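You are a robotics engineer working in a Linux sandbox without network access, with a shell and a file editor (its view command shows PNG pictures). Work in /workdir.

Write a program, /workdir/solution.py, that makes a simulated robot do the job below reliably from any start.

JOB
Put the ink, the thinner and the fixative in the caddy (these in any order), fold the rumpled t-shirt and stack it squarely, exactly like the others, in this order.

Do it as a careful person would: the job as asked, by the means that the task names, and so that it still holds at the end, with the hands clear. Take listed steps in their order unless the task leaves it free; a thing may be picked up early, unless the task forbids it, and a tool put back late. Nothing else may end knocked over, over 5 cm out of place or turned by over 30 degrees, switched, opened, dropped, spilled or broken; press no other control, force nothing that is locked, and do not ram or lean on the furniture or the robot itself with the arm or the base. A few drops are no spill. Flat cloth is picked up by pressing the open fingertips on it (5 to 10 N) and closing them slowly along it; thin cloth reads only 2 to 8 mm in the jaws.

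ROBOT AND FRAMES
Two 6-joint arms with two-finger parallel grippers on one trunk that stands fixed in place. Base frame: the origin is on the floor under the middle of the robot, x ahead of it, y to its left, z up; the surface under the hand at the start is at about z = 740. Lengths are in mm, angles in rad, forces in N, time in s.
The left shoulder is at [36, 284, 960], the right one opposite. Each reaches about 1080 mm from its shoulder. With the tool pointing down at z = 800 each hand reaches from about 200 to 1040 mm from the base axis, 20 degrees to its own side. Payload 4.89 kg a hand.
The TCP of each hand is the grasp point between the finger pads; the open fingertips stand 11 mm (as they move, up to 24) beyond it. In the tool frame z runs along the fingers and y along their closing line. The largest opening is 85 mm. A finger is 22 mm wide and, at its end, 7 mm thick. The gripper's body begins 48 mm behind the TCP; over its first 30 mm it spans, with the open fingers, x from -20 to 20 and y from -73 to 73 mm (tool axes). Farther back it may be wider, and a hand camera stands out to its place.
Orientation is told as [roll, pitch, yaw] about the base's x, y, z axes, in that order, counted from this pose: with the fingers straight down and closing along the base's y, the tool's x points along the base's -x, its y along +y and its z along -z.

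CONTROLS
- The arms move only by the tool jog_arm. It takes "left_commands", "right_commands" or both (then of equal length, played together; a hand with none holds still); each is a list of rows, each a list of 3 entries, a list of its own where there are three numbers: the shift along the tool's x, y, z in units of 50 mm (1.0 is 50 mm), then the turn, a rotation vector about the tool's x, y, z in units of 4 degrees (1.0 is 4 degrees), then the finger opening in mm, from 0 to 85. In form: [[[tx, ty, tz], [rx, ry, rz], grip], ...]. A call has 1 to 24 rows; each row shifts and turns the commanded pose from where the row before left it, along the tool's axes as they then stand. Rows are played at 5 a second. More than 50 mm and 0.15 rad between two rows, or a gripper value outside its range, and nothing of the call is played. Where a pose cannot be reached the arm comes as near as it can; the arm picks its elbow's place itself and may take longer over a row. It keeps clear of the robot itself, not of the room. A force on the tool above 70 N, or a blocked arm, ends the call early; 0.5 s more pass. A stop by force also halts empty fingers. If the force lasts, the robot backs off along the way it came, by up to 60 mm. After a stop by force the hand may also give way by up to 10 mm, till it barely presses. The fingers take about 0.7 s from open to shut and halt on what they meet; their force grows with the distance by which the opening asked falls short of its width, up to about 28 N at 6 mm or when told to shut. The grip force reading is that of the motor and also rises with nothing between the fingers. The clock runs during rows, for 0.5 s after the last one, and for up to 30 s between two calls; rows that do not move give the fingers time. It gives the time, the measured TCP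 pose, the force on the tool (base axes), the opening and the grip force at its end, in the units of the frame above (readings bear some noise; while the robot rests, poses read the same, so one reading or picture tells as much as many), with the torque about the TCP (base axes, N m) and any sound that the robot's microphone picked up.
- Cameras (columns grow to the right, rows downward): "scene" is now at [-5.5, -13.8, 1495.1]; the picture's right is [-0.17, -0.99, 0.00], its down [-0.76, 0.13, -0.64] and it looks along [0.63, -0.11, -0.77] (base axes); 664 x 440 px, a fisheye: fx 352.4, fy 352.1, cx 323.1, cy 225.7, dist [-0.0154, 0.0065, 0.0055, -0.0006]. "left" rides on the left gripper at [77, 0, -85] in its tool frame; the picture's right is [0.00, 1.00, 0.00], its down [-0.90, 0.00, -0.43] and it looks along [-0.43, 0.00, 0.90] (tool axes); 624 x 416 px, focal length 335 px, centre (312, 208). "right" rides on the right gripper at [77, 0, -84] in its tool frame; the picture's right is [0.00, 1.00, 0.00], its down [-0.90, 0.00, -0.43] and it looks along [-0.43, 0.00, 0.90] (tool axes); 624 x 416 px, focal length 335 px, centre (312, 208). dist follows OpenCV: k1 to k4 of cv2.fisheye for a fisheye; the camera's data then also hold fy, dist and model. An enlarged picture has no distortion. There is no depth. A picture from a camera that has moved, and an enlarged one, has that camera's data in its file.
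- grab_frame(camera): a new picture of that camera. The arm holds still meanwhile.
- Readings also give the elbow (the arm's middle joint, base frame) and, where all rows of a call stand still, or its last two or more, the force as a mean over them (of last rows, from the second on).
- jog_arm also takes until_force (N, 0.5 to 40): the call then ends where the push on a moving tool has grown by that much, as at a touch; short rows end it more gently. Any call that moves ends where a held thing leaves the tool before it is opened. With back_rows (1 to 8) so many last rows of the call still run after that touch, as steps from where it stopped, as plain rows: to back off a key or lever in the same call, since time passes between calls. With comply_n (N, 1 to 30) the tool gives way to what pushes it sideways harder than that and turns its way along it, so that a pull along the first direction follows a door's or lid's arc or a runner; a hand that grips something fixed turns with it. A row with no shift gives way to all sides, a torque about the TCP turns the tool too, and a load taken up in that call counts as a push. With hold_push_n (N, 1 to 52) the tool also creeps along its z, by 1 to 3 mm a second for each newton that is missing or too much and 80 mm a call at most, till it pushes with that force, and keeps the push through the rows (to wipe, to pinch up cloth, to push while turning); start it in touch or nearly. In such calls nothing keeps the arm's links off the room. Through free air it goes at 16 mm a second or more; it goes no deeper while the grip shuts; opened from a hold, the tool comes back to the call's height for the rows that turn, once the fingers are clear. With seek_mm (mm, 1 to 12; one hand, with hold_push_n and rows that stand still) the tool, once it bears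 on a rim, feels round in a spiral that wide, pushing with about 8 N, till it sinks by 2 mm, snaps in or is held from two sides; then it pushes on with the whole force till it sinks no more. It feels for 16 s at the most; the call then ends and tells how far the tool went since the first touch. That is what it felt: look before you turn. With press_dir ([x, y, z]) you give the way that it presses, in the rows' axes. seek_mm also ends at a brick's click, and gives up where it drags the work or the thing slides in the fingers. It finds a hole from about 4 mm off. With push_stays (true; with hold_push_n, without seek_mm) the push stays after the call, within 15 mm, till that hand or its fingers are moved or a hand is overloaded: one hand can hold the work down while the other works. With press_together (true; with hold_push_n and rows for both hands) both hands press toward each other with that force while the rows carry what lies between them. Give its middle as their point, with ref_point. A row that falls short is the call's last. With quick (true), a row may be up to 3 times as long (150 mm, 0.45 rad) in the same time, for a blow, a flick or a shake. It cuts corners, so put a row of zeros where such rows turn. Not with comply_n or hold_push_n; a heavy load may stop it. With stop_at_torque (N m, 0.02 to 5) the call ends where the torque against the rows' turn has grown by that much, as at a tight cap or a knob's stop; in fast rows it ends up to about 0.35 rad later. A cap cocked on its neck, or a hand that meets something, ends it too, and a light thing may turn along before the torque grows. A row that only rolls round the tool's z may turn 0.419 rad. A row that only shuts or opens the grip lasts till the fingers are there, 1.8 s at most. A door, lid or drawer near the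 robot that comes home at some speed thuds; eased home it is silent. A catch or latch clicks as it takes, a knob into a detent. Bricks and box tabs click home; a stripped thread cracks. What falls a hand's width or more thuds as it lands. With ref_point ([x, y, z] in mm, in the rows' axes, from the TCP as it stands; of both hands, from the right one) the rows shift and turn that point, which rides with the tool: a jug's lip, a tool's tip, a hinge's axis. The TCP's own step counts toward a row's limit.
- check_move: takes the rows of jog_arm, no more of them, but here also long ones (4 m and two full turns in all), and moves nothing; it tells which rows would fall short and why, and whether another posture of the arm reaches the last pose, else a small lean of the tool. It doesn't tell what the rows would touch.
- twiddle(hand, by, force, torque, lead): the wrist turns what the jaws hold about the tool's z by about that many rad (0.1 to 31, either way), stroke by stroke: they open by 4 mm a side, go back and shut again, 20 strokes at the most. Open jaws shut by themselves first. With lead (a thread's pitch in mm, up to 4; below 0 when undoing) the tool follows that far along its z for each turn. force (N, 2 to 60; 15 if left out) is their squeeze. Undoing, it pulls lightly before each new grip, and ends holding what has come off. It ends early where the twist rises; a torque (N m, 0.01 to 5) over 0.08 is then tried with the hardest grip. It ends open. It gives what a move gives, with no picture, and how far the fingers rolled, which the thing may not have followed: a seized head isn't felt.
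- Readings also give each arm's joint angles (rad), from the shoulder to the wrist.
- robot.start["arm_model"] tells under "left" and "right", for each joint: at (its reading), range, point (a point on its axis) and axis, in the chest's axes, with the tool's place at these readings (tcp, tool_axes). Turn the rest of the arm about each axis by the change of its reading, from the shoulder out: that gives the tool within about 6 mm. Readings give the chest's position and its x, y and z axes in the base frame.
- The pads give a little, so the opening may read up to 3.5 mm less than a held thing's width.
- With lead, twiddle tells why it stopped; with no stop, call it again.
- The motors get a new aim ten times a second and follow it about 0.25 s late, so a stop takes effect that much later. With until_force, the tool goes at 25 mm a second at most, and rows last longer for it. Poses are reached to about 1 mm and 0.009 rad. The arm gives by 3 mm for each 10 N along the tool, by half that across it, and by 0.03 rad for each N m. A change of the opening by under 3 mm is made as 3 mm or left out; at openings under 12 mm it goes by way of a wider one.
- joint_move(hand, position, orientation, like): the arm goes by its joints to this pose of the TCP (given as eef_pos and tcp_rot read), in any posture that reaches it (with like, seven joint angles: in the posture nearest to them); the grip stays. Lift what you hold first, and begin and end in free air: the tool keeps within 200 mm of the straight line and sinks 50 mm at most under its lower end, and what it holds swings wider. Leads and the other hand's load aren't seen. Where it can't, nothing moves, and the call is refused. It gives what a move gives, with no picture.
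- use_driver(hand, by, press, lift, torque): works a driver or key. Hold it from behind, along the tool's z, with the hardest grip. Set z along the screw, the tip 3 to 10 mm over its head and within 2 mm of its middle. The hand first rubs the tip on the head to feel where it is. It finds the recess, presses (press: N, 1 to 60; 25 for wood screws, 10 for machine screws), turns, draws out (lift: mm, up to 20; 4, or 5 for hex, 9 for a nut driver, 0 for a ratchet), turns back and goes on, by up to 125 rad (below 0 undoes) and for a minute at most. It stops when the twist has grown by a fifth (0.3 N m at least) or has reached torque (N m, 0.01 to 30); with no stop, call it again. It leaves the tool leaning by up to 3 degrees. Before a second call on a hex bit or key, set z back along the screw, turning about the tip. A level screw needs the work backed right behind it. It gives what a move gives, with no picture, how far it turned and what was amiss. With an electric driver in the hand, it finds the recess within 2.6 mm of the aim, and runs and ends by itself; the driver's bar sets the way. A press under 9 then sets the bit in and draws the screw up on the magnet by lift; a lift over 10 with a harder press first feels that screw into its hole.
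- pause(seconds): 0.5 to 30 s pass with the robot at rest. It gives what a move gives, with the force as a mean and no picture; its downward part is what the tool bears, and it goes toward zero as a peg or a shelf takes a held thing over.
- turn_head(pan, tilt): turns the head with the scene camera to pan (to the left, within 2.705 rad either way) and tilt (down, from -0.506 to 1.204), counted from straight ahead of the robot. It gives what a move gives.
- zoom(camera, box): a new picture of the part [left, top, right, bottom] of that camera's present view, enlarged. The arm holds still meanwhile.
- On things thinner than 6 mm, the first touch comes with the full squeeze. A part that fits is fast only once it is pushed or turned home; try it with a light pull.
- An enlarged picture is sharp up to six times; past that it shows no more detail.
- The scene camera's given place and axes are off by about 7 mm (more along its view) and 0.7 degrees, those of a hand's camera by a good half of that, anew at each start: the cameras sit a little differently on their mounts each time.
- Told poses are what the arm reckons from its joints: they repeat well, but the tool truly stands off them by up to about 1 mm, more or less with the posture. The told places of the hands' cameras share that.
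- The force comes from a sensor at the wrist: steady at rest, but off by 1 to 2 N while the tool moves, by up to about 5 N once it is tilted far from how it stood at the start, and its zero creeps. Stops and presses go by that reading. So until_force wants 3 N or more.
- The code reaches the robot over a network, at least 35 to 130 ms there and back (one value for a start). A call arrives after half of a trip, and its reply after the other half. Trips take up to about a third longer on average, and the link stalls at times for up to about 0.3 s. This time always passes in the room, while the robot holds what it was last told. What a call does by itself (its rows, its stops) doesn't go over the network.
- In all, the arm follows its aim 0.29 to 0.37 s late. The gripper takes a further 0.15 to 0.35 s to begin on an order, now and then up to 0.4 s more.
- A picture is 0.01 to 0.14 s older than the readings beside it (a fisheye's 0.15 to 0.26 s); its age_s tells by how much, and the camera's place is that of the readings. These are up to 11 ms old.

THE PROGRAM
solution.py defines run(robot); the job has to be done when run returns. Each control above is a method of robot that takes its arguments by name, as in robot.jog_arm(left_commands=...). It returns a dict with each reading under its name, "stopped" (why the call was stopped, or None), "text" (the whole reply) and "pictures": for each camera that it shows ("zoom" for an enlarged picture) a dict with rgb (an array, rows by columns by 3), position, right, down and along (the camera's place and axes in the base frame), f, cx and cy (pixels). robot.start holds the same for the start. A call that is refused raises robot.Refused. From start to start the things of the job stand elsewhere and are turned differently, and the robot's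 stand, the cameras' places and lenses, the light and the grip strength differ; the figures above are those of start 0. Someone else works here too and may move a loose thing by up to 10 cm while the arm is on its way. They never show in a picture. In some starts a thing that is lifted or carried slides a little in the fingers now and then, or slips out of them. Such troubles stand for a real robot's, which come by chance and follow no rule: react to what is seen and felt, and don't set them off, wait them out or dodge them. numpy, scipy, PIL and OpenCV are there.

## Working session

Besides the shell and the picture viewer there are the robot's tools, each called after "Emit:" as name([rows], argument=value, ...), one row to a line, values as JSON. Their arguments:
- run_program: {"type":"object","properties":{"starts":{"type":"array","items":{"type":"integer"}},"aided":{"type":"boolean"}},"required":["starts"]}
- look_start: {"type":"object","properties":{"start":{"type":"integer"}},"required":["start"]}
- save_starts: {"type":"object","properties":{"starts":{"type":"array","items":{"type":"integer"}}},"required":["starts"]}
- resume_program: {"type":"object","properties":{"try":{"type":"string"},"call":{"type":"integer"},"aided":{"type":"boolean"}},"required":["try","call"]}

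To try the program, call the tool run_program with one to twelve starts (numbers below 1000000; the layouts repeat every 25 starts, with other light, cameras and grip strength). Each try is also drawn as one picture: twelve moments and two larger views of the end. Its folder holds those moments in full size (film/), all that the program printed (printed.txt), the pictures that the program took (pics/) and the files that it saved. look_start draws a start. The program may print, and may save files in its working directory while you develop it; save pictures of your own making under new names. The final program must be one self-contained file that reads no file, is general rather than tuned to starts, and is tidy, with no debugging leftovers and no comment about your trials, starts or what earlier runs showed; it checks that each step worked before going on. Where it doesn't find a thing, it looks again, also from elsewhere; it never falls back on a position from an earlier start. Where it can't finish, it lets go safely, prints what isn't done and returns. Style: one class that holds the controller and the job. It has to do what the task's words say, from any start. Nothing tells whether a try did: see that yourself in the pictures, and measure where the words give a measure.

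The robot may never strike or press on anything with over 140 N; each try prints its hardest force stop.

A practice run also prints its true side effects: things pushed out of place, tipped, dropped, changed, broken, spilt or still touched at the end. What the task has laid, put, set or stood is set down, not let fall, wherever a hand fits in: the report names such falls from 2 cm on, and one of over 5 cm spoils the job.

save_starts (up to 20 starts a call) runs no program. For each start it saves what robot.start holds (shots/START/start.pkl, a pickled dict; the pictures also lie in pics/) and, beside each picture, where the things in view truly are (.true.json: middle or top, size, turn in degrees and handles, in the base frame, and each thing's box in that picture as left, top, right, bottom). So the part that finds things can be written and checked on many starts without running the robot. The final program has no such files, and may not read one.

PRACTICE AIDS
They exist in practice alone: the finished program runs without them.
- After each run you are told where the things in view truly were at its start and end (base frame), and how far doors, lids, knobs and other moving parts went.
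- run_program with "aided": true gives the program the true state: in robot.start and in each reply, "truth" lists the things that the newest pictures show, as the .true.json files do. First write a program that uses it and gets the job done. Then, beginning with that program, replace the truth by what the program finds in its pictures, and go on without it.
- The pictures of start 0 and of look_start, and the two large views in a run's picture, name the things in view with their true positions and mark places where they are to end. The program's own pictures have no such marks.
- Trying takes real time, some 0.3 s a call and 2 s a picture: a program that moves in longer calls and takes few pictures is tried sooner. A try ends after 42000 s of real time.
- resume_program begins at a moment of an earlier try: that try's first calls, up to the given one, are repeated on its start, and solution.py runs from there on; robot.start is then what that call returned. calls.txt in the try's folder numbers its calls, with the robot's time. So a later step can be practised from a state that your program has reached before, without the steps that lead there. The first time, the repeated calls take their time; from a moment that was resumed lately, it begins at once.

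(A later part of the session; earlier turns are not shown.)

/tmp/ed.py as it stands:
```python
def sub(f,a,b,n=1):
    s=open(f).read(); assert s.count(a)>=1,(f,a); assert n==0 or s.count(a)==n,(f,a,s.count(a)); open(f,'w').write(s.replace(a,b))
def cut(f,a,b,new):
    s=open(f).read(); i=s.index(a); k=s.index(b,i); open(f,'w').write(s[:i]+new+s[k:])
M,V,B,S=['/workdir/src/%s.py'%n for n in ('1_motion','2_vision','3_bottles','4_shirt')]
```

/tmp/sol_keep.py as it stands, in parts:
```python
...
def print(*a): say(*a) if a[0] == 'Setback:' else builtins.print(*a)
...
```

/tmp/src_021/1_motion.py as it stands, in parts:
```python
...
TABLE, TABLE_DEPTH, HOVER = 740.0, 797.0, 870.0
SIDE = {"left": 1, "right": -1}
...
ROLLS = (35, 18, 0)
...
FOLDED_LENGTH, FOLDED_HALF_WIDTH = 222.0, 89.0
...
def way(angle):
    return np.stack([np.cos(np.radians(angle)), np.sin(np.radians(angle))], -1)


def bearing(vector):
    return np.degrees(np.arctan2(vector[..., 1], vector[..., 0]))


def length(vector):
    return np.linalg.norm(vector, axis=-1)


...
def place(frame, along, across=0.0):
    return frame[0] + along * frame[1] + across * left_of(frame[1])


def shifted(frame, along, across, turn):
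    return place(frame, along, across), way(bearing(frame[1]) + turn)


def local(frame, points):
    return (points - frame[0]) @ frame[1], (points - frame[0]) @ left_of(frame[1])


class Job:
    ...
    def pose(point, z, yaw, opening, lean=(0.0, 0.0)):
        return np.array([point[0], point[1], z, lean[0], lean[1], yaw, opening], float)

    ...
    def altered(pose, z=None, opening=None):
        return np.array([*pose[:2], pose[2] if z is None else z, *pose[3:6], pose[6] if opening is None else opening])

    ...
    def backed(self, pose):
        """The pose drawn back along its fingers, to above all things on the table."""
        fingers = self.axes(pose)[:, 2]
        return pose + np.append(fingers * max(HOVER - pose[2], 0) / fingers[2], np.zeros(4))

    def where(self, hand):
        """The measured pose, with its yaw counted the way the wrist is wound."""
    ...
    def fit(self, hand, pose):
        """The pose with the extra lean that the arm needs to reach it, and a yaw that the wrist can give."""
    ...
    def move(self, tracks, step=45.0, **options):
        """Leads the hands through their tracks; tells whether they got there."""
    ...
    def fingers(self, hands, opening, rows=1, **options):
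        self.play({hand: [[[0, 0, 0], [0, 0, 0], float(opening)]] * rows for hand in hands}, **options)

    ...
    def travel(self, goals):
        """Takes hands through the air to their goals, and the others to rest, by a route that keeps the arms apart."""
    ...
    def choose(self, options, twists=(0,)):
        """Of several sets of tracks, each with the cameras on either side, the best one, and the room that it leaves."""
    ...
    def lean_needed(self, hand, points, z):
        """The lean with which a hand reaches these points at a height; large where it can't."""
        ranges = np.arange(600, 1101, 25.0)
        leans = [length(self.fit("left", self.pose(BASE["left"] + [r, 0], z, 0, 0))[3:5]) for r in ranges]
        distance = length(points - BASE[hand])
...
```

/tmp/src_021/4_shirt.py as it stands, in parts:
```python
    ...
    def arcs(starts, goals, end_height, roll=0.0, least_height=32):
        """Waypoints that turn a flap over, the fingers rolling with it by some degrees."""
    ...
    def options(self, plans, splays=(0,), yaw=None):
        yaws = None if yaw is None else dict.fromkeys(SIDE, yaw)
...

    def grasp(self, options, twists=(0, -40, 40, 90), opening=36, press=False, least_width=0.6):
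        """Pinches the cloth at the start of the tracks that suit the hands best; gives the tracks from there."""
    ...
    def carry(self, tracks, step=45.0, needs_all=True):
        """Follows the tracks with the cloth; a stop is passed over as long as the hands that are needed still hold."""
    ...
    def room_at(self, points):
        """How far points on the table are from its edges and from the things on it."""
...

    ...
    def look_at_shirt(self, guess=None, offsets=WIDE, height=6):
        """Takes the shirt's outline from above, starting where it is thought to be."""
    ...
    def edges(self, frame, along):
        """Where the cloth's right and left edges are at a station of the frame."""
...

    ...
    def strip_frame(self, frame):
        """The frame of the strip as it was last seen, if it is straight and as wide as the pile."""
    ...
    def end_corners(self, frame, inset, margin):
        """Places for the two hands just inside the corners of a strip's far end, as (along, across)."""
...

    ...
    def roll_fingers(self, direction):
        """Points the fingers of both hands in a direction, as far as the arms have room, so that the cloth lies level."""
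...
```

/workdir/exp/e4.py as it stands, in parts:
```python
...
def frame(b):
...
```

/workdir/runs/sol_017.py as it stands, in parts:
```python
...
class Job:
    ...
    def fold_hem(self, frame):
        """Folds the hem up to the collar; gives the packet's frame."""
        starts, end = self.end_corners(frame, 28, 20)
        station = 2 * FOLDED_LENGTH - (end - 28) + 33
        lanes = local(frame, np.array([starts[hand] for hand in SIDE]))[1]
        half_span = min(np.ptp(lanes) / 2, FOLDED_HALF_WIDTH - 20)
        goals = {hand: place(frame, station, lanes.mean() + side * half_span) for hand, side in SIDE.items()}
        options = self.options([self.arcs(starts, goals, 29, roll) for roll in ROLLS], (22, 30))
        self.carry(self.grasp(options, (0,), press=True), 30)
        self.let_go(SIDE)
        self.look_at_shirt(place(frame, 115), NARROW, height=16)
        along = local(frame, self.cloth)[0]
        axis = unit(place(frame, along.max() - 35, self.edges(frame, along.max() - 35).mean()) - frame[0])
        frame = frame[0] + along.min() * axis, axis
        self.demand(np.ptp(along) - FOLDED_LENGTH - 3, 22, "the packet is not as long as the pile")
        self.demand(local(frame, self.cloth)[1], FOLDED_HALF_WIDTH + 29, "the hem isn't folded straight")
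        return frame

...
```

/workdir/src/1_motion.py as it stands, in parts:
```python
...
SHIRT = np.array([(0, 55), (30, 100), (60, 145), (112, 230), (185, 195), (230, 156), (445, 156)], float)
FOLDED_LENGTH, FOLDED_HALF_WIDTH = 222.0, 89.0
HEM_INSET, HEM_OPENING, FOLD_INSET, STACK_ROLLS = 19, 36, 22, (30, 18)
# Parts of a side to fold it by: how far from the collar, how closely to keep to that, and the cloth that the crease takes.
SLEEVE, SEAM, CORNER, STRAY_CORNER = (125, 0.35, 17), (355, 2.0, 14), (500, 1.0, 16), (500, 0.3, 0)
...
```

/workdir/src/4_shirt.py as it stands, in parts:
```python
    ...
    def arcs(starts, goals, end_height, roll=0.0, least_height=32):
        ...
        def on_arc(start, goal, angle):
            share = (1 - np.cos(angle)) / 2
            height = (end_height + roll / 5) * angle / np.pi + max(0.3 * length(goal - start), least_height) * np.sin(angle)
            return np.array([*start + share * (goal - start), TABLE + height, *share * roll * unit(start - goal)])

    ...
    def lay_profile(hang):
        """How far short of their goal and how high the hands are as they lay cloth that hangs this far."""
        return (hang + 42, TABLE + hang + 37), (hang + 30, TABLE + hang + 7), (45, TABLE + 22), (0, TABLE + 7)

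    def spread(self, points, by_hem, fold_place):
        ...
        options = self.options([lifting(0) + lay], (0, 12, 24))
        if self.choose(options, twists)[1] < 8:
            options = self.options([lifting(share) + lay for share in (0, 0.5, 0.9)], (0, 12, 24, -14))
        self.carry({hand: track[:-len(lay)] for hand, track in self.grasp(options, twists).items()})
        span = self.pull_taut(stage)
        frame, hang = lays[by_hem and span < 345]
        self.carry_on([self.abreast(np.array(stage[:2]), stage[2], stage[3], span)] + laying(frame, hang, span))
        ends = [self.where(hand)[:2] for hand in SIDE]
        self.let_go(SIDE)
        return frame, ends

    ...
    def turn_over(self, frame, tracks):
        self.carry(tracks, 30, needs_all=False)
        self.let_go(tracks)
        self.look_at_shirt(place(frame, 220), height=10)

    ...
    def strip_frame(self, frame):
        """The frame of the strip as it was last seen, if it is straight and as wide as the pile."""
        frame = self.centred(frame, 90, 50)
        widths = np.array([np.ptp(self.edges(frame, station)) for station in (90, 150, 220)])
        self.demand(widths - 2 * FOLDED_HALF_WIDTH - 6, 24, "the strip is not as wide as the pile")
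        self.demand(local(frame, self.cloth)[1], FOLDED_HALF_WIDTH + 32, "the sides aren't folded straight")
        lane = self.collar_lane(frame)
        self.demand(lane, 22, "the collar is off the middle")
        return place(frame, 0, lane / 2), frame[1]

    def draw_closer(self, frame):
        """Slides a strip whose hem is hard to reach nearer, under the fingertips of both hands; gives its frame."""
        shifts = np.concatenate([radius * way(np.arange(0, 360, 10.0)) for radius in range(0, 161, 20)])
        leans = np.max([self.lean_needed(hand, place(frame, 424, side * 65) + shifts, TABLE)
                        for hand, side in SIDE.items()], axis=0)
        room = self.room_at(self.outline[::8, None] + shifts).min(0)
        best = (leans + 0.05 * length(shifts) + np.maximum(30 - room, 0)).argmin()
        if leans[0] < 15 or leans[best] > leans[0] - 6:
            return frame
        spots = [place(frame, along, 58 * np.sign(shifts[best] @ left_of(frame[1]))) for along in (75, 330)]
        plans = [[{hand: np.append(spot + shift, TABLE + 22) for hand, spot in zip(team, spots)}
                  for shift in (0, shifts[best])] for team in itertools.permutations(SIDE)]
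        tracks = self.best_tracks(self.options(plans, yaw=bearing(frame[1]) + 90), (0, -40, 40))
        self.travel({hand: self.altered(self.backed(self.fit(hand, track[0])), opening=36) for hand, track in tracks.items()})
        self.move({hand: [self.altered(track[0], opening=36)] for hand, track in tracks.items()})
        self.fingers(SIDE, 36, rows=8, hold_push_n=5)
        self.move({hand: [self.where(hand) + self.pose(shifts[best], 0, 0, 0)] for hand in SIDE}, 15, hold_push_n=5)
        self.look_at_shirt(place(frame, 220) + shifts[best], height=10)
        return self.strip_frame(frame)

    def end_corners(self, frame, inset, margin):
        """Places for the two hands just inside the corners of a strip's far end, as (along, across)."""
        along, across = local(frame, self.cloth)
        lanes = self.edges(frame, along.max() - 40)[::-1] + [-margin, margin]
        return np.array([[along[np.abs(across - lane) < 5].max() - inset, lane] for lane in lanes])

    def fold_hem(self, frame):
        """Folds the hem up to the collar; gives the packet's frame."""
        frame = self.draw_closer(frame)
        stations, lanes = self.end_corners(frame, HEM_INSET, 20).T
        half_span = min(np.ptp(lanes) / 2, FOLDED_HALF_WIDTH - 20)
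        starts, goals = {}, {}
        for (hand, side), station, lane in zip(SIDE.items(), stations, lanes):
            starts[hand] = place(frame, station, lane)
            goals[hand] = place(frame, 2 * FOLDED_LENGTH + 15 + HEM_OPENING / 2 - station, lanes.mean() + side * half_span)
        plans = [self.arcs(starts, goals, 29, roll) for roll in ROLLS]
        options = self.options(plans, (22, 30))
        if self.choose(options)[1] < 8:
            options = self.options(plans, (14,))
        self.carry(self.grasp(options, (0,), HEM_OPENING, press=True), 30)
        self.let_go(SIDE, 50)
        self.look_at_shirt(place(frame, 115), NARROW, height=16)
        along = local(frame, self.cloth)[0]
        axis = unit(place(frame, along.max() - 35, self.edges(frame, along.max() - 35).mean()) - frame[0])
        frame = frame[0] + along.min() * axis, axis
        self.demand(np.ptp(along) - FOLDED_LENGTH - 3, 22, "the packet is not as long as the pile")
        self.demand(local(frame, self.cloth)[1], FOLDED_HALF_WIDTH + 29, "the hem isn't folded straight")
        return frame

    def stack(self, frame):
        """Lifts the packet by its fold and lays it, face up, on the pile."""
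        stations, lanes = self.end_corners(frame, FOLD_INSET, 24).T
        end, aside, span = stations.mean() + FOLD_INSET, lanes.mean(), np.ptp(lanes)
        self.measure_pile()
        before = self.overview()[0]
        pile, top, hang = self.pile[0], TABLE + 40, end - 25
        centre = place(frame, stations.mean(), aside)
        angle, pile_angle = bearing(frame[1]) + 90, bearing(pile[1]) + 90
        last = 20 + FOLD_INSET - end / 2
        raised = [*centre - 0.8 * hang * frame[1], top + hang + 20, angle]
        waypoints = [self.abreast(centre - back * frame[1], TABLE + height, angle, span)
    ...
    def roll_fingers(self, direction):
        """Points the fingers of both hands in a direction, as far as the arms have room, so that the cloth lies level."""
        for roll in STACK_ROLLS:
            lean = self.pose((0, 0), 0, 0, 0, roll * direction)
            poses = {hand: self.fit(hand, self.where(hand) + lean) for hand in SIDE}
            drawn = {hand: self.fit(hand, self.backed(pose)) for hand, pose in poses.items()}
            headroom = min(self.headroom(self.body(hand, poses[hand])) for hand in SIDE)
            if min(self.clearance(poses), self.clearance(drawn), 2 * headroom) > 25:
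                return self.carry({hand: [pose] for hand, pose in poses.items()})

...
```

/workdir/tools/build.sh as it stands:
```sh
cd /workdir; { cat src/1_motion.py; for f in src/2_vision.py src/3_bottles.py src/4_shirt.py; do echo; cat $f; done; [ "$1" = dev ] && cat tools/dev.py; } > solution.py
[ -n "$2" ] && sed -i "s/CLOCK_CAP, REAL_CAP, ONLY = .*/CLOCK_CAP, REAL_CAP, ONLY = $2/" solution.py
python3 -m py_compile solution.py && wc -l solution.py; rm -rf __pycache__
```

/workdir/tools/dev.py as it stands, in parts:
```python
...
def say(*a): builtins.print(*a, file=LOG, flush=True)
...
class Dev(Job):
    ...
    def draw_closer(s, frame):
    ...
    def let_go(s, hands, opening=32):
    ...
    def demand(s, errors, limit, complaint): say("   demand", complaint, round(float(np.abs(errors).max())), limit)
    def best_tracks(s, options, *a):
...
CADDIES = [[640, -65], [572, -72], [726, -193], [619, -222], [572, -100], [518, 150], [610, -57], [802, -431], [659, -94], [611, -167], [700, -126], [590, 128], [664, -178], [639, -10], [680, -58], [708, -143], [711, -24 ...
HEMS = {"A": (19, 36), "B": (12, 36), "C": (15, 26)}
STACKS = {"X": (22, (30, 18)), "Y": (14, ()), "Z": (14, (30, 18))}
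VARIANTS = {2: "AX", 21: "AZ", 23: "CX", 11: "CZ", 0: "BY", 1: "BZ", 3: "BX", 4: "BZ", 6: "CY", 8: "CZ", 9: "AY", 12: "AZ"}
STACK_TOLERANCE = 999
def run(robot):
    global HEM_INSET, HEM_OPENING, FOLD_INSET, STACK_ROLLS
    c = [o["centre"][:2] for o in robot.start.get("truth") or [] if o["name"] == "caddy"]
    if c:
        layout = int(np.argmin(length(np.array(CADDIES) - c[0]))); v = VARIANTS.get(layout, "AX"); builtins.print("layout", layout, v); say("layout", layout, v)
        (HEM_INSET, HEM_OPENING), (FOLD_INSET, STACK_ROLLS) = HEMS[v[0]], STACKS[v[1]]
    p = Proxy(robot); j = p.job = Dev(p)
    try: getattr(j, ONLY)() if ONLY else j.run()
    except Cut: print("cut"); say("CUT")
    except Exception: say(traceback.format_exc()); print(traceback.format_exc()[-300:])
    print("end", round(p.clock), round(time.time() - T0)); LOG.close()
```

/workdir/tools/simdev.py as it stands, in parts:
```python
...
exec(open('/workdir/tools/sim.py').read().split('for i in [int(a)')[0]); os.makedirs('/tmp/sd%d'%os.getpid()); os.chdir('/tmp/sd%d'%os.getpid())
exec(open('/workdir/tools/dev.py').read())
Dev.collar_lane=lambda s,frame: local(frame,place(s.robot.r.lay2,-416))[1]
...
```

View /workdir/view/a.png

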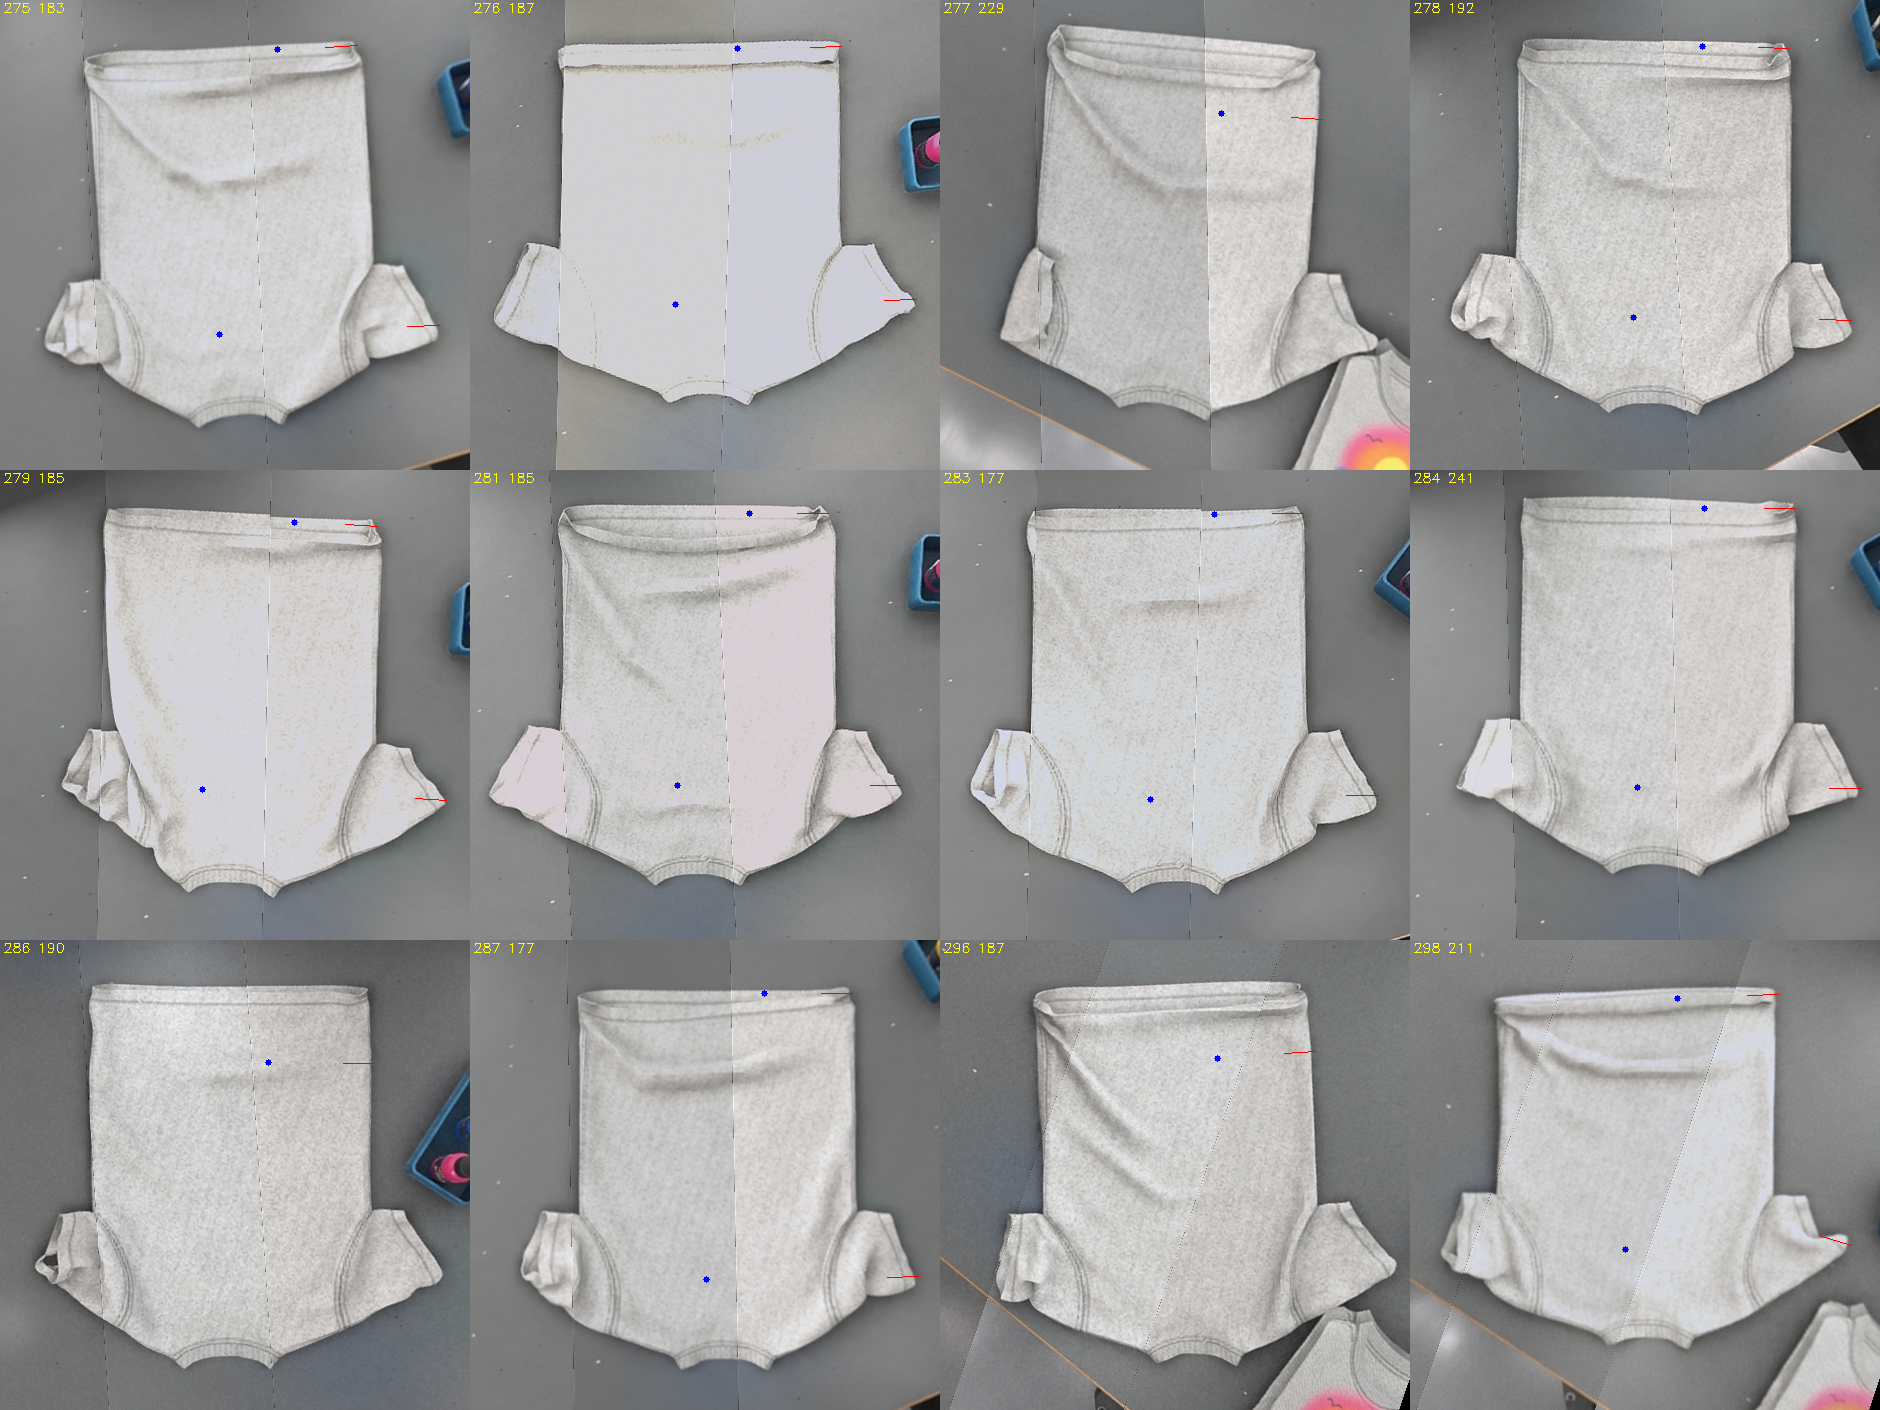

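```bash
cd /workdir; cat > /tmp/e22.py <<'EOF'
exec(open('/tmp/ed.py').read())
sub(M,"""FOLDED_LENGTH, FOLDED_HALF_WIDTH = 222.0, 89.0
HEM_INSET, HEM_OPENING, FOLD_INSET, STACK_ROLLS = 19, 36, 22, (30, 18)
""","""FOLDED_LENGTH, FOLDED_HALF_WIDTH = 217.0, 87.0
# How far inside its ends the strip and the packet are pinched, and how far from the collar the hem's pinch is laid.
HEM_INSET, FOLD_INSET, HEM_GOAL = 12.0, 22.0, 44.0
LAY_ROLL, FLAP_OPENING, ARC = True, 32, 0.3
""")
sub(S,"max(0.3 * length(goal - start), least_height)","max(ARC * length(goal - start), least_height)")
sub(S,"(45, TABLE + 22), (0, TABLE + 7)","(45, TABLE + 22), (0, TABLE + (16 if LAY_ROLL else 7))")
sub(S,"""        self.let_go(SIDE)
        return frame, ends""","""        if LAY_ROLL:
            self.roll_fingers(-frame[1])
        self.let_go(SIDE, 50 if LAY_ROLL else 32)
        return frame, ends""")
sub(S,"self.let_go(tracks)\n","self.let_go(tracks, FLAP_OPENING)\n")
sub(S,"for roll in STACK_ROLLS:","for roll in (30, 18):")
cut(S,"    def draw_closer(self, frame):","    def end_corners",'''    def draw_closer(self, frame):
        """Drags a strip whose hem is hard to reach nearer, under fingertips pressed on its collar; gives its frame."""
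        shifts = np.concatenate([-radius * way(bearing(frame[1]) + np.arange(-20, 21, 10)) for radius in range(0, 161, 20)])
        trailed = (shifts @ frame[1])[:, None] * frame[1]
        leans = np.max([self.lean_needed(hand, place(frame, 430, side * 65) + trailed, TABLE)
                        for hand, side in SIDE.items()], axis=0)
        room = self.room_at(self.outline[::8, None] + shifts).min(0)
        best = (leans + 0.05 * length(shifts) + 0.05 * length(shifts - trailed) + np.maximum(20 - room, 0)).argmin()
        if leans[0] < 24 or leans[best] > leans[0] - 6:
            return frame
        plans = [[{hand: np.append(place(frame, 36) + shift, TABLE + 12)} for shift in (0, shifts[best])] for hand in SIDE]
        (hand, (start, _)), = self.best_tracks(self.options(plans, yaw=bearing(frame[1]))).items()
        self.travel({hand: self.altered(self.backed(self.fit(hand, start)), opening=36)})
        self.move({hand: [self.altered(start, opening=36)]})
        self.fingers([hand], 36, rows=8, hold_push_n=5)
        self.move({hand: [self.where(hand) + self.pose(shifts[best], 0, 0, 0)]}, 15, hold_push_n=5)
        self.look_at_shirt(place(frame, 220) + shifts[best], height=10)
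        return self.strip_frame(frame)

''')
sub(S,"place(frame, 2 * FOLDED_LENGTH + 15 + HEM_OPENING / 2 - station, lanes.mean() + side * half_span)","place(frame, HEM_GOAL - (station - stations.mean()) / 2, lanes.mean() + side * half_span)")
sub(S,"self.grasp(options, (0,), HEM_OPENING, press=True)","self.grasp(options, (0,), press=True)")
sub(S,"self.demand(widths - 2 * FOLDED_HALF_WIDTH - 6, 24,","self.demand(widths - 2 * FOLDED_HALF_WIDTH - 9, 24,")
sub(S,"FOLDED_HALF_WIDTH + 32,","FOLDED_HALF_WIDTH + 34,")
sub(S,"FOLDED_HALF_WIDTH + 29,","FOLDED_HALF_WIDTH + 31,")
sub(S,"np.ptp(along) - FOLDED_LENGTH - 3, 22","np.ptp(along) - FOLDED_LENGTH - 5, 23")
D='/workdir/tools/dev.py'
cut(D,"HEMS = {","STACK_TOLERANCE",'''# L lay roll, O wide flap release, A high arc, S seam 385, I inset 28
VARIANTS = {2: "LOS", 21: "LAI", 23: "OAS", 5: "SI", 13: "LOAI", 14: "L", 15: "O", 16: "AI", 17: "LAS", 18: "OSI", 19: "A", 20: "LOSI"}
''')
cut(D,"    global HEM_INSET","    p = Proxy",'''    global LAY_ROLL, FLAP_OPENING, ARC, SEAM, FOLD_INSET
    c = [o["centre"][:2] for o in robot.start.get("truth") or [] if o["name"] == "caddy"]
    if c:
        layout = int(np.argmin(length(np.array(CADDIES) - c[0]))); v = VARIANTS.get(layout, "L"); builtins.print("layout", layout, v); say("layout", layout, v)
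        LAY_ROLL, FLAP_OPENING, ARC, SEAM, FOLD_INSET = "L" in v, 50 if "O" in v else 32, 0.42 if "A" in v else 0.3, (385 if "S" in v else 355, 2.0, 14), 28 if "I" in v else 22
''')
EOF
python3 /tmp/e22.py && bash tools/build.sh dev && cat tools/simdev.py | head -30; cat tools/simall.sh; time python3 tools/simdev.py 2 21 2>&1 | tail -20
```

```text
1587 solution.py
"""toy sim through the dev wrapper: python3 tools/simdev.py LAYOUTS"""
import sys,os
exec(open('/workdir/tools/sim.py').read().split('for i in [int(a)')[0]); os.makedirs('/tmp/sd%d'%os.getpid()); os.chdir('/tmp/sd%d'%os.getpid())
exec(open('/workdir/tools/dev.py').read())
Dev.collar_lane=lambda s,frame: local(frame,place(s.robot.r.lay2,-416))[1]
_j=F.jog_arm; F.jog_arm=lambda s,**k:dict(_j(s,**k),text='')
for i in map(int,sys.argv[1:]):
    LOG=open(f'log{i}.txt','w'); f=F(i); f.start=dict(f.start,truth=[dict(name='caddy',centre=list(f.cad[0]))]); run(f)
    L=open(f'log{i}.txt').read().split('\n'); builtins.print(i,f.st,'gap',round(f.worst),os.getcwd())
    for a in L:
        if a.startswith(("   demand","   packet")) or 'SETBACK' in a or 'Error' in a: builtins.print(a.replace('array','')[:170])
export OMP_NUM_THREADS=1 OPENBLAS_NUM_THREADS=1; cd /workdir
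python3 tools/sim.py $(seq 0 12) > /tmp/simA.txt 2>&1 & python3 tools/sim.py $(seq 13 24) > /tmp/simB.txt 2>&1; wait; cat /tmp/simA.txt /tmp/simB.txt | sed 's/array//g' | cut -c1-260
   demand the packet is not as long as the pile 8 23
   demand the hem isn't folded straight 93 118.0
   packet 230.23593787246892 [([-89.8,  92.9]), ([-90.3,  92.4]), ([-90.9,  91.9])]
layout 21 LAI
   slid [-40.  -3.] [array([605., 126., 752.])]
hem pinch [3.0, 3.0]
stack pinch [3.0, 3.0]
stack pinch [3.0, 3.0]
fault 2
end 343 50
21 done gap 69 /tmp/sd4762
   demand the strip is not as wide as the pile 2 24
   demand the sides aren't folded straight 93 121.0
   demand the collar is off the middle 0 22
   demand the strip is not as wide as the pile 3 24
   demand the sides aren't folded straight 95 121.0
   demand the collar is off the middle 3 22
   demand the packet is not as long as the pile 8 23
   demand the hem isn't folded straight 94 118.0
   packet 231.46009073289568 [([-91.6,  93.7]), ([-90.2,  92.7]), ([-91.2,  91.7])]
real	0m50.815s
user	0m49.366s
sys	0m1.566s
```

```bash
cd /workdir; export OMP_NUM_THREADS=1 OPENBLAS_NUM_THREADS=1; (python3 tools/simdev.py 2 23 5 13 14 15 > /tmp/o1.txt 2>&1 &  python3 tools/simdev.py 16 17 18 19 20 11 > /tmp/o2.txt 2>&1; wait); cat /tmp/o1.txt /tmp/o2.txt | grep -v "demand\|pinch\|packet"; cp solution.py runs/sol_022.py
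```

```text
layout 2 LOS
fault 5
end 335 26
2 done gap 69 /tmp/sd4782
layout 23 OAS
fault 2
end 312 49
23 done gap 38 /tmp/sd4782
layout 5 SI
   slid [-97.  27.] [array([337., 480., 752.])]
Setback at 243 s: no room for the hands.
Setback at 250 s: no room for the hands.
Setback at 276 s: no room for the hands.
Setback at 300 s: no room for the hands.
Setback at 324 s: no room for the hands.
Setback at 349 s: no room for the hands.
Setback at 373 s: no room for the hands.
Setback at 398 s: no room for the hands.
Setback at 422 s: no room for the hands.
Setback at 446 s: no room for the hands.
cut
end 471 126
5 folding gap 66 /tmp/sd4782
!!! SETBACK no room for the hands ['fold_and_stack', 'fold_hem', 'fold_hem', 'grasp', 'best_tracks']
!!! SETBACK no room for the hands ['flatten', 'lay_again', 'spread', 'grasp', 'best_tracks']
!!! SETBACK no room for the hands ['flatten', 'lay_again', 'spread', 'grasp', 'best_tracks']
!!! SETBACK no room for the hands ['flatten', 'lay_again', 'spread', 'grasp', 'best_tracks']
!!! SETBACK no room for the hands ['flatten', 'lay_again', 'spread', 'grasp', 'best_tracks']
!!! SETBACK no room for the hands ['flatten', 'lay_again', 'spread', 'grasp', 'best_tracks']
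!!! SETBACK no room for the hands ['flatten', 'lay_again', 'spread', 'grasp', 'best_tracks']
!!! SETBACK no room for the hands ['flatten', 'lay_again', 'spread', 'grasp', 'best_tracks']
!!! SETBACK no room for the hands ['flatten', 'lay_again', 'spread', 'grasp', 'best_tracks']
!!! SETBACK no room for the hands ['flatten', 'lay_again', 'spread', 'grasp', 'best_tracks']
layout 13 LOAI
fault 4
end 301 144
13 done gap 70 /tmp/sd4782
layout 14 L
fault 5
end 298 160
14 done gap 40 /tmp/sd4782
layout 15 O
fault 5
end 291 177
15 done gap 63 /tmp/sd4782
layout 16 AI
fault 5
end 284 20
16 done gap 63 /tmp/sd4783
layout 17 LAS
fault 4
end 299 40
17 done gap 67 /tmp/sd4783
layout 18 OSI
fault 3
end 297 64
18 done gap 38 /tmp/sd4783
layout 19 A
fault 5
end 284 84
19 done gap 58 /tmp/sd4783
layout 20 LOSI
fault 5
end 284 104
20 done gap 47 /tmp/sd4783
layout 11 L
   slid [-79.  15.] [array([328., 444., 752.])]
Setback at 245 s: no room for the hands.
Setback at 288 s: the t-shirt is not in sight.
Setback at 300 s: the t-shirt is not in sight.
Setback at 340 s: the t-shirt is not in sight.
Setback at 349 s: the t-shirt is not in sight.
Setback at 389 s: the t-shirt is not in sight.
Setback at 398 s: the t-shirt is not in sight.
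Setback at 438 s: the t-shirt is not in sight.
Setback at 447 s: the t-shirt is not in sight.
cut
end 471 136
11 done gap 62 /tmp/sd4783
!!! SETBACK no room for the hands ['fold_and_stack', 'fold_hem', 'fold_hem', 'grasp', 'best_tracks']
!!! SETBACK the t-shirt is not in sight ['flatten', 'look_at_shirt']
!!! SETBACK the t-shirt is not in sight ['flatten', 'look_at_shirt']
!!! SETBACK the t-shirt is not in sight ['flatten', 'look_at_shirt']
!!! SETBACK the t-shirt is not in sight ['flatten', 'look_at_shirt']
!!! SETBACK the t-shirt is not in sight ['flatten', 'look_at_shirt']
!!! SETBACK the t-shirt is not in sight ['flatten', 'look_at_shirt']
!!! SETBACK the t-shirt is not in sight ['flatten', 'look_at_shirt']
!!! SETBACK the t-shirt is not in sight ['flatten', 'look_at_shirt']
```

```bash
cd /workdir; cat > /tmp/e22b.py <<'EOF'
exec(open('/tmp/ed.py').read())
cut(S,"    def draw_closer(self, frame):","        self.let_go(SIDE, 50)\n        self.look_at_shirt(place(frame, 115)",'''    def end_corners(self, frame, inset, margin):
        """Places for the two hands just inside the corners of a strip's far end, as (along, across)."""
        along, across = local(frame, self.cloth)
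        lanes = self.edges(frame, along.max() - 40)[::-1] + [-margin, margin]
        return np.array([[along[np.abs(across - lane) < 5].max() - inset, lane] for lane in lanes])

    def hem_options(self, frame, corners):
        """The options for turning a strip's hem over to its collar by these corners."""
        stations, lanes = corners.T
        half_span = min(np.ptp(lanes) / 2, FOLDED_HALF_WIDTH - 20)
        starts, goals = {}, {}
        for (hand, side), station, lane in zip(SIDE.items(), stations, lanes):
            starts[hand] = place(frame, station, lane)
            goals[hand] = place(frame, HEM_GOAL - (station - stations.mean()) / 2, lanes.mean() + side * half_span)
        plans = [self.arcs(starts, goals, 29, roll) for roll in ROLLS]
        options = self.options(plans, (22, 30))
        return options if self.choose(options)[1] >= 8 else self.options(plans, (14,))

    def draw_closer(self, frame):
        """Drags a strip whose hem is hard to reach nearer, under fingertips pressed on its collar; gives its frame."""
        def hardship(distance):
            tracks, room = self.choose(self.hem_options(shifted(frame, -distance, 0, 0), corners))
            lean = max(length(self.fit(hand, track[0])[3:5]) for hand, track in tracks.items())
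            overhang = -self.room_at(self.outline - distance * frame[1]).min()
            print("HARD", distance, round(room), round(lean), round(overhang))
            return max(lean - 38, 0) + max(15 - room, 0) + max(overhang + 10, 0) + 0.04 * distance

        corners = self.end_corners(frame, HEM_INSET, 20)
        distance = min((0, 30, 60, 90, 120), key=hardship)
        if not distance:
            return frame
        plans = [[{hand: np.append(place(frame, along), TABLE + 12)} for along in (36, 36 - distance)] for hand in SIDE]
        (hand, (start, _)), = self.best_tracks(self.options(plans, yaw=bearing(frame[1]))).items()
        self.travel({hand: self.altered(self.backed(self.fit(hand, start)), opening=36)})
        self.move({hand: [self.altered(start, opening=36)]})
        self.fingers([hand], 36, rows=8, hold_push_n=5)
        self.move({hand: [self.where(hand) - self.pose(distance * frame[1], 0, 0, 0)]}, 15, hold_push_n=5)
        self.look_at_shirt(place(frame, 220 - distance), height=10)
        return self.strip_frame(frame)

    def fold_hem(self, frame):
        """Folds the hem up to the collar; gives the packet's frame."""
        frame = self.draw_closer(frame)
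        self.carry(self.grasp(self.hem_options(frame, self.end_corners(frame, HEM_INSET, 20)), (0,), press=True), 30)
''')
EOF
python3 /tmp/e22b.py; bash tools/build.sh dev; export OMP_NUM_THREADS=1 OPENBLAS_NUM_THREADS=1; (python3 tools/simdev.py 2 23 5 13  > /tmp/o1.txt 2>&1 &  python3 tools/simdev.py 21 11 7 0 > /tmp/o2.txt 2>&1; wait); cat /tmp/o1.txt /tmp/o2.txt | grep -v "demand\|pinch\|packet" | cut -c1-100
```

```text
1592 solution.py
layout 2 LOS
HARD 0 22 39 -38
HARD 30 31 32 -11
HARD 60 32 27 16
HARD 90 35 23 43
HARD 120 36 22 71
   slid [-28.  10.] [array([627., 250., 752.])]
fault 5
end 345 32
2 done gap 70 /tmp/sd4817
layout 23 OAS
HARD 0 38 28 -42
HARD 30 36 24 -17
HARD 60 36 22 7
HARD 90 34 22 32
HARD 120 32 22 56
fault 2
end 312 57
23 done gap 38 /tmp/sd4817
layout 5 SI
HARD 0 40 28 -83
HARD 30 44 24 -82
HARD 60 24 30 -66
HARD 90 -17 16 -38
HARD 120 -40 14 -9
fault 4
end 319 85
5 done gap 31 /tmp/sd4817
layout 13 LOAI
HARD 0 37 22 -118
HARD 30 53 22 -91
HARD 60 37 22 -63
HARD 90 4 14 -35
HARD 120 -19 14 -7
fault 4
end 301 110
13 done gap 70 /tmp/sd4817
layout 21 LAI
HARD 0 31 38 -48
HARD 30 34 31 -22
HARD 60 34 26 4
HARD 90 31 23 30
HARD 120 35 22 56
fault 2
end 335 29
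21 done gap 70 /tmp/sd4818
layout 11 L
HARD 0 42 27 -83
HARD 30 48 23 -81
HARD 60 18 30 -52
HARD 90 -15 14 -22
HARD 120 -51 14 8
fault 4
end 320 55
11 done gap 31 /tmp/sd4818
layout 7 L
HARD 0 53 22 -96
HARD 30 45 22 -70
HARD 60 53 22 -45
HARD 90 53 22 -19
HARD 120 53 22 7
fault 5
end 301 80
7 done gap 57 /tmp/sd4818
layout 0 L
HARD 0 37 22 -100
HARD 30 35 22 -71
HARD 60 32 22 -42
HARD 90 31 30 -13
HARD 120 -31 14 16
fault 5
end 294 103
0 done gap 51 /tmp/sd4818
```

```bash
cd /workdir; python3 - <<'EOF'
exec(open('/tmp/ed.py').read())
sub(S,'''            print("HARD", distance, round(room), round(lean), round(overhang))\n''','')
sub(S,"max(lean - 38, 0)","max(lean - 33, 0)")
EOF
bash tools/build.sh dev; export OMP_NUM_THREADS=1 OPENBLAS_NUM_THREADS=1; (python3 tools/simdev.py 2 5 > /tmp/o1.txt 2>&1 &  python3 tools/simdev.py 21 23 > /tmp/o2.txt 2>&1; wait); cat /tmp/o1.txt /tmp/o2.txt | grep -v "demand\|pinch\|packet" | cut -c1-100; cp solution.py runs/sol_022.py; grep -n "def draw_closer" -A24 src/4_shirt.py
```

```text
1591 solution.py
layout 2 LOS
   slid [-28.  10.] [array([627., 250., 752.])]
fault 5
end 345 33
2 done gap 70 /tmp/sd4999
layout 5 SI
fault 4
end 319 61
5 done gap 31 /tmp/sd4999
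layout 21 LAI
   slid [-29.   8.] [array([616., 137., 752.])]
fault 2
end 344 30
21 done gap 69 /tmp/sd5000
layout 23 OAS
fault 2
end 312 56
23 done gap 38 /tmp/sd5000
534:    def draw_closer(self, frame):
535-        """Drags a strip whose hem is hard to reach nearer, under fingertips pressed on its collar; gives its frame."""
536-        def hardship(distance):
537-            tracks, room = self.choose(self.hem_options(shifted(frame, -distance, 0, 0), corners))
538-            lean = max(length(self.fit(hand, track[0])[3:5]) for hand, track in tracks.items())
539-            overhang = -self.room_at(self.outline - distance * frame[1]).min()
540-            return max(lean - 33, 0) + max(15 - room, 0) + max(overhang + 10, 0) + 0.04 * distance
541-
542-        corners = self.end_corners(frame, HEM_INSET, 20)
543-        distance = min((0, 30, 60, 90, 120), key=hardship)
544-        if not distance:
545-            return frame
546-        plans = [[{hand: np.append(place(frame, along), TABLE + 12)} for along in (36, 36 - distance)] for hand in SIDE]
547-        (hand, (start, _)), = self.best_tracks(self.options(plans, yaw=bearing(frame[1]))).items()
548-        self.travel({hand: self.altered(self.backed(self.fit(hand, start)), opening=36)})
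549-        self.move({hand: [self.altered(start, opening=36)]})
550-        self.fingers([hand], 36, rows=8, hold_push_n=5)
551-        self.move({hand: [self.where(hand) - self.pose(distance * frame[1], 0, 0, 0)]}, 15, hold_push_n=5)
552-        self.look_at_shirt(place(frame, 220 - distance), height=10)
553-        return self.strip_frame(frame)
554-
555-    def fold_hem(self, frame):
556-        """Folds the hem up to the collar; gives the packet's frame."""
557-        frame = self.draw_closer(frame)
558-        self.carry(self.grasp(self.hem_options(frame, self.end_corners(frame, HEM_INSET, 20)), (0,), press=True), 30)
```

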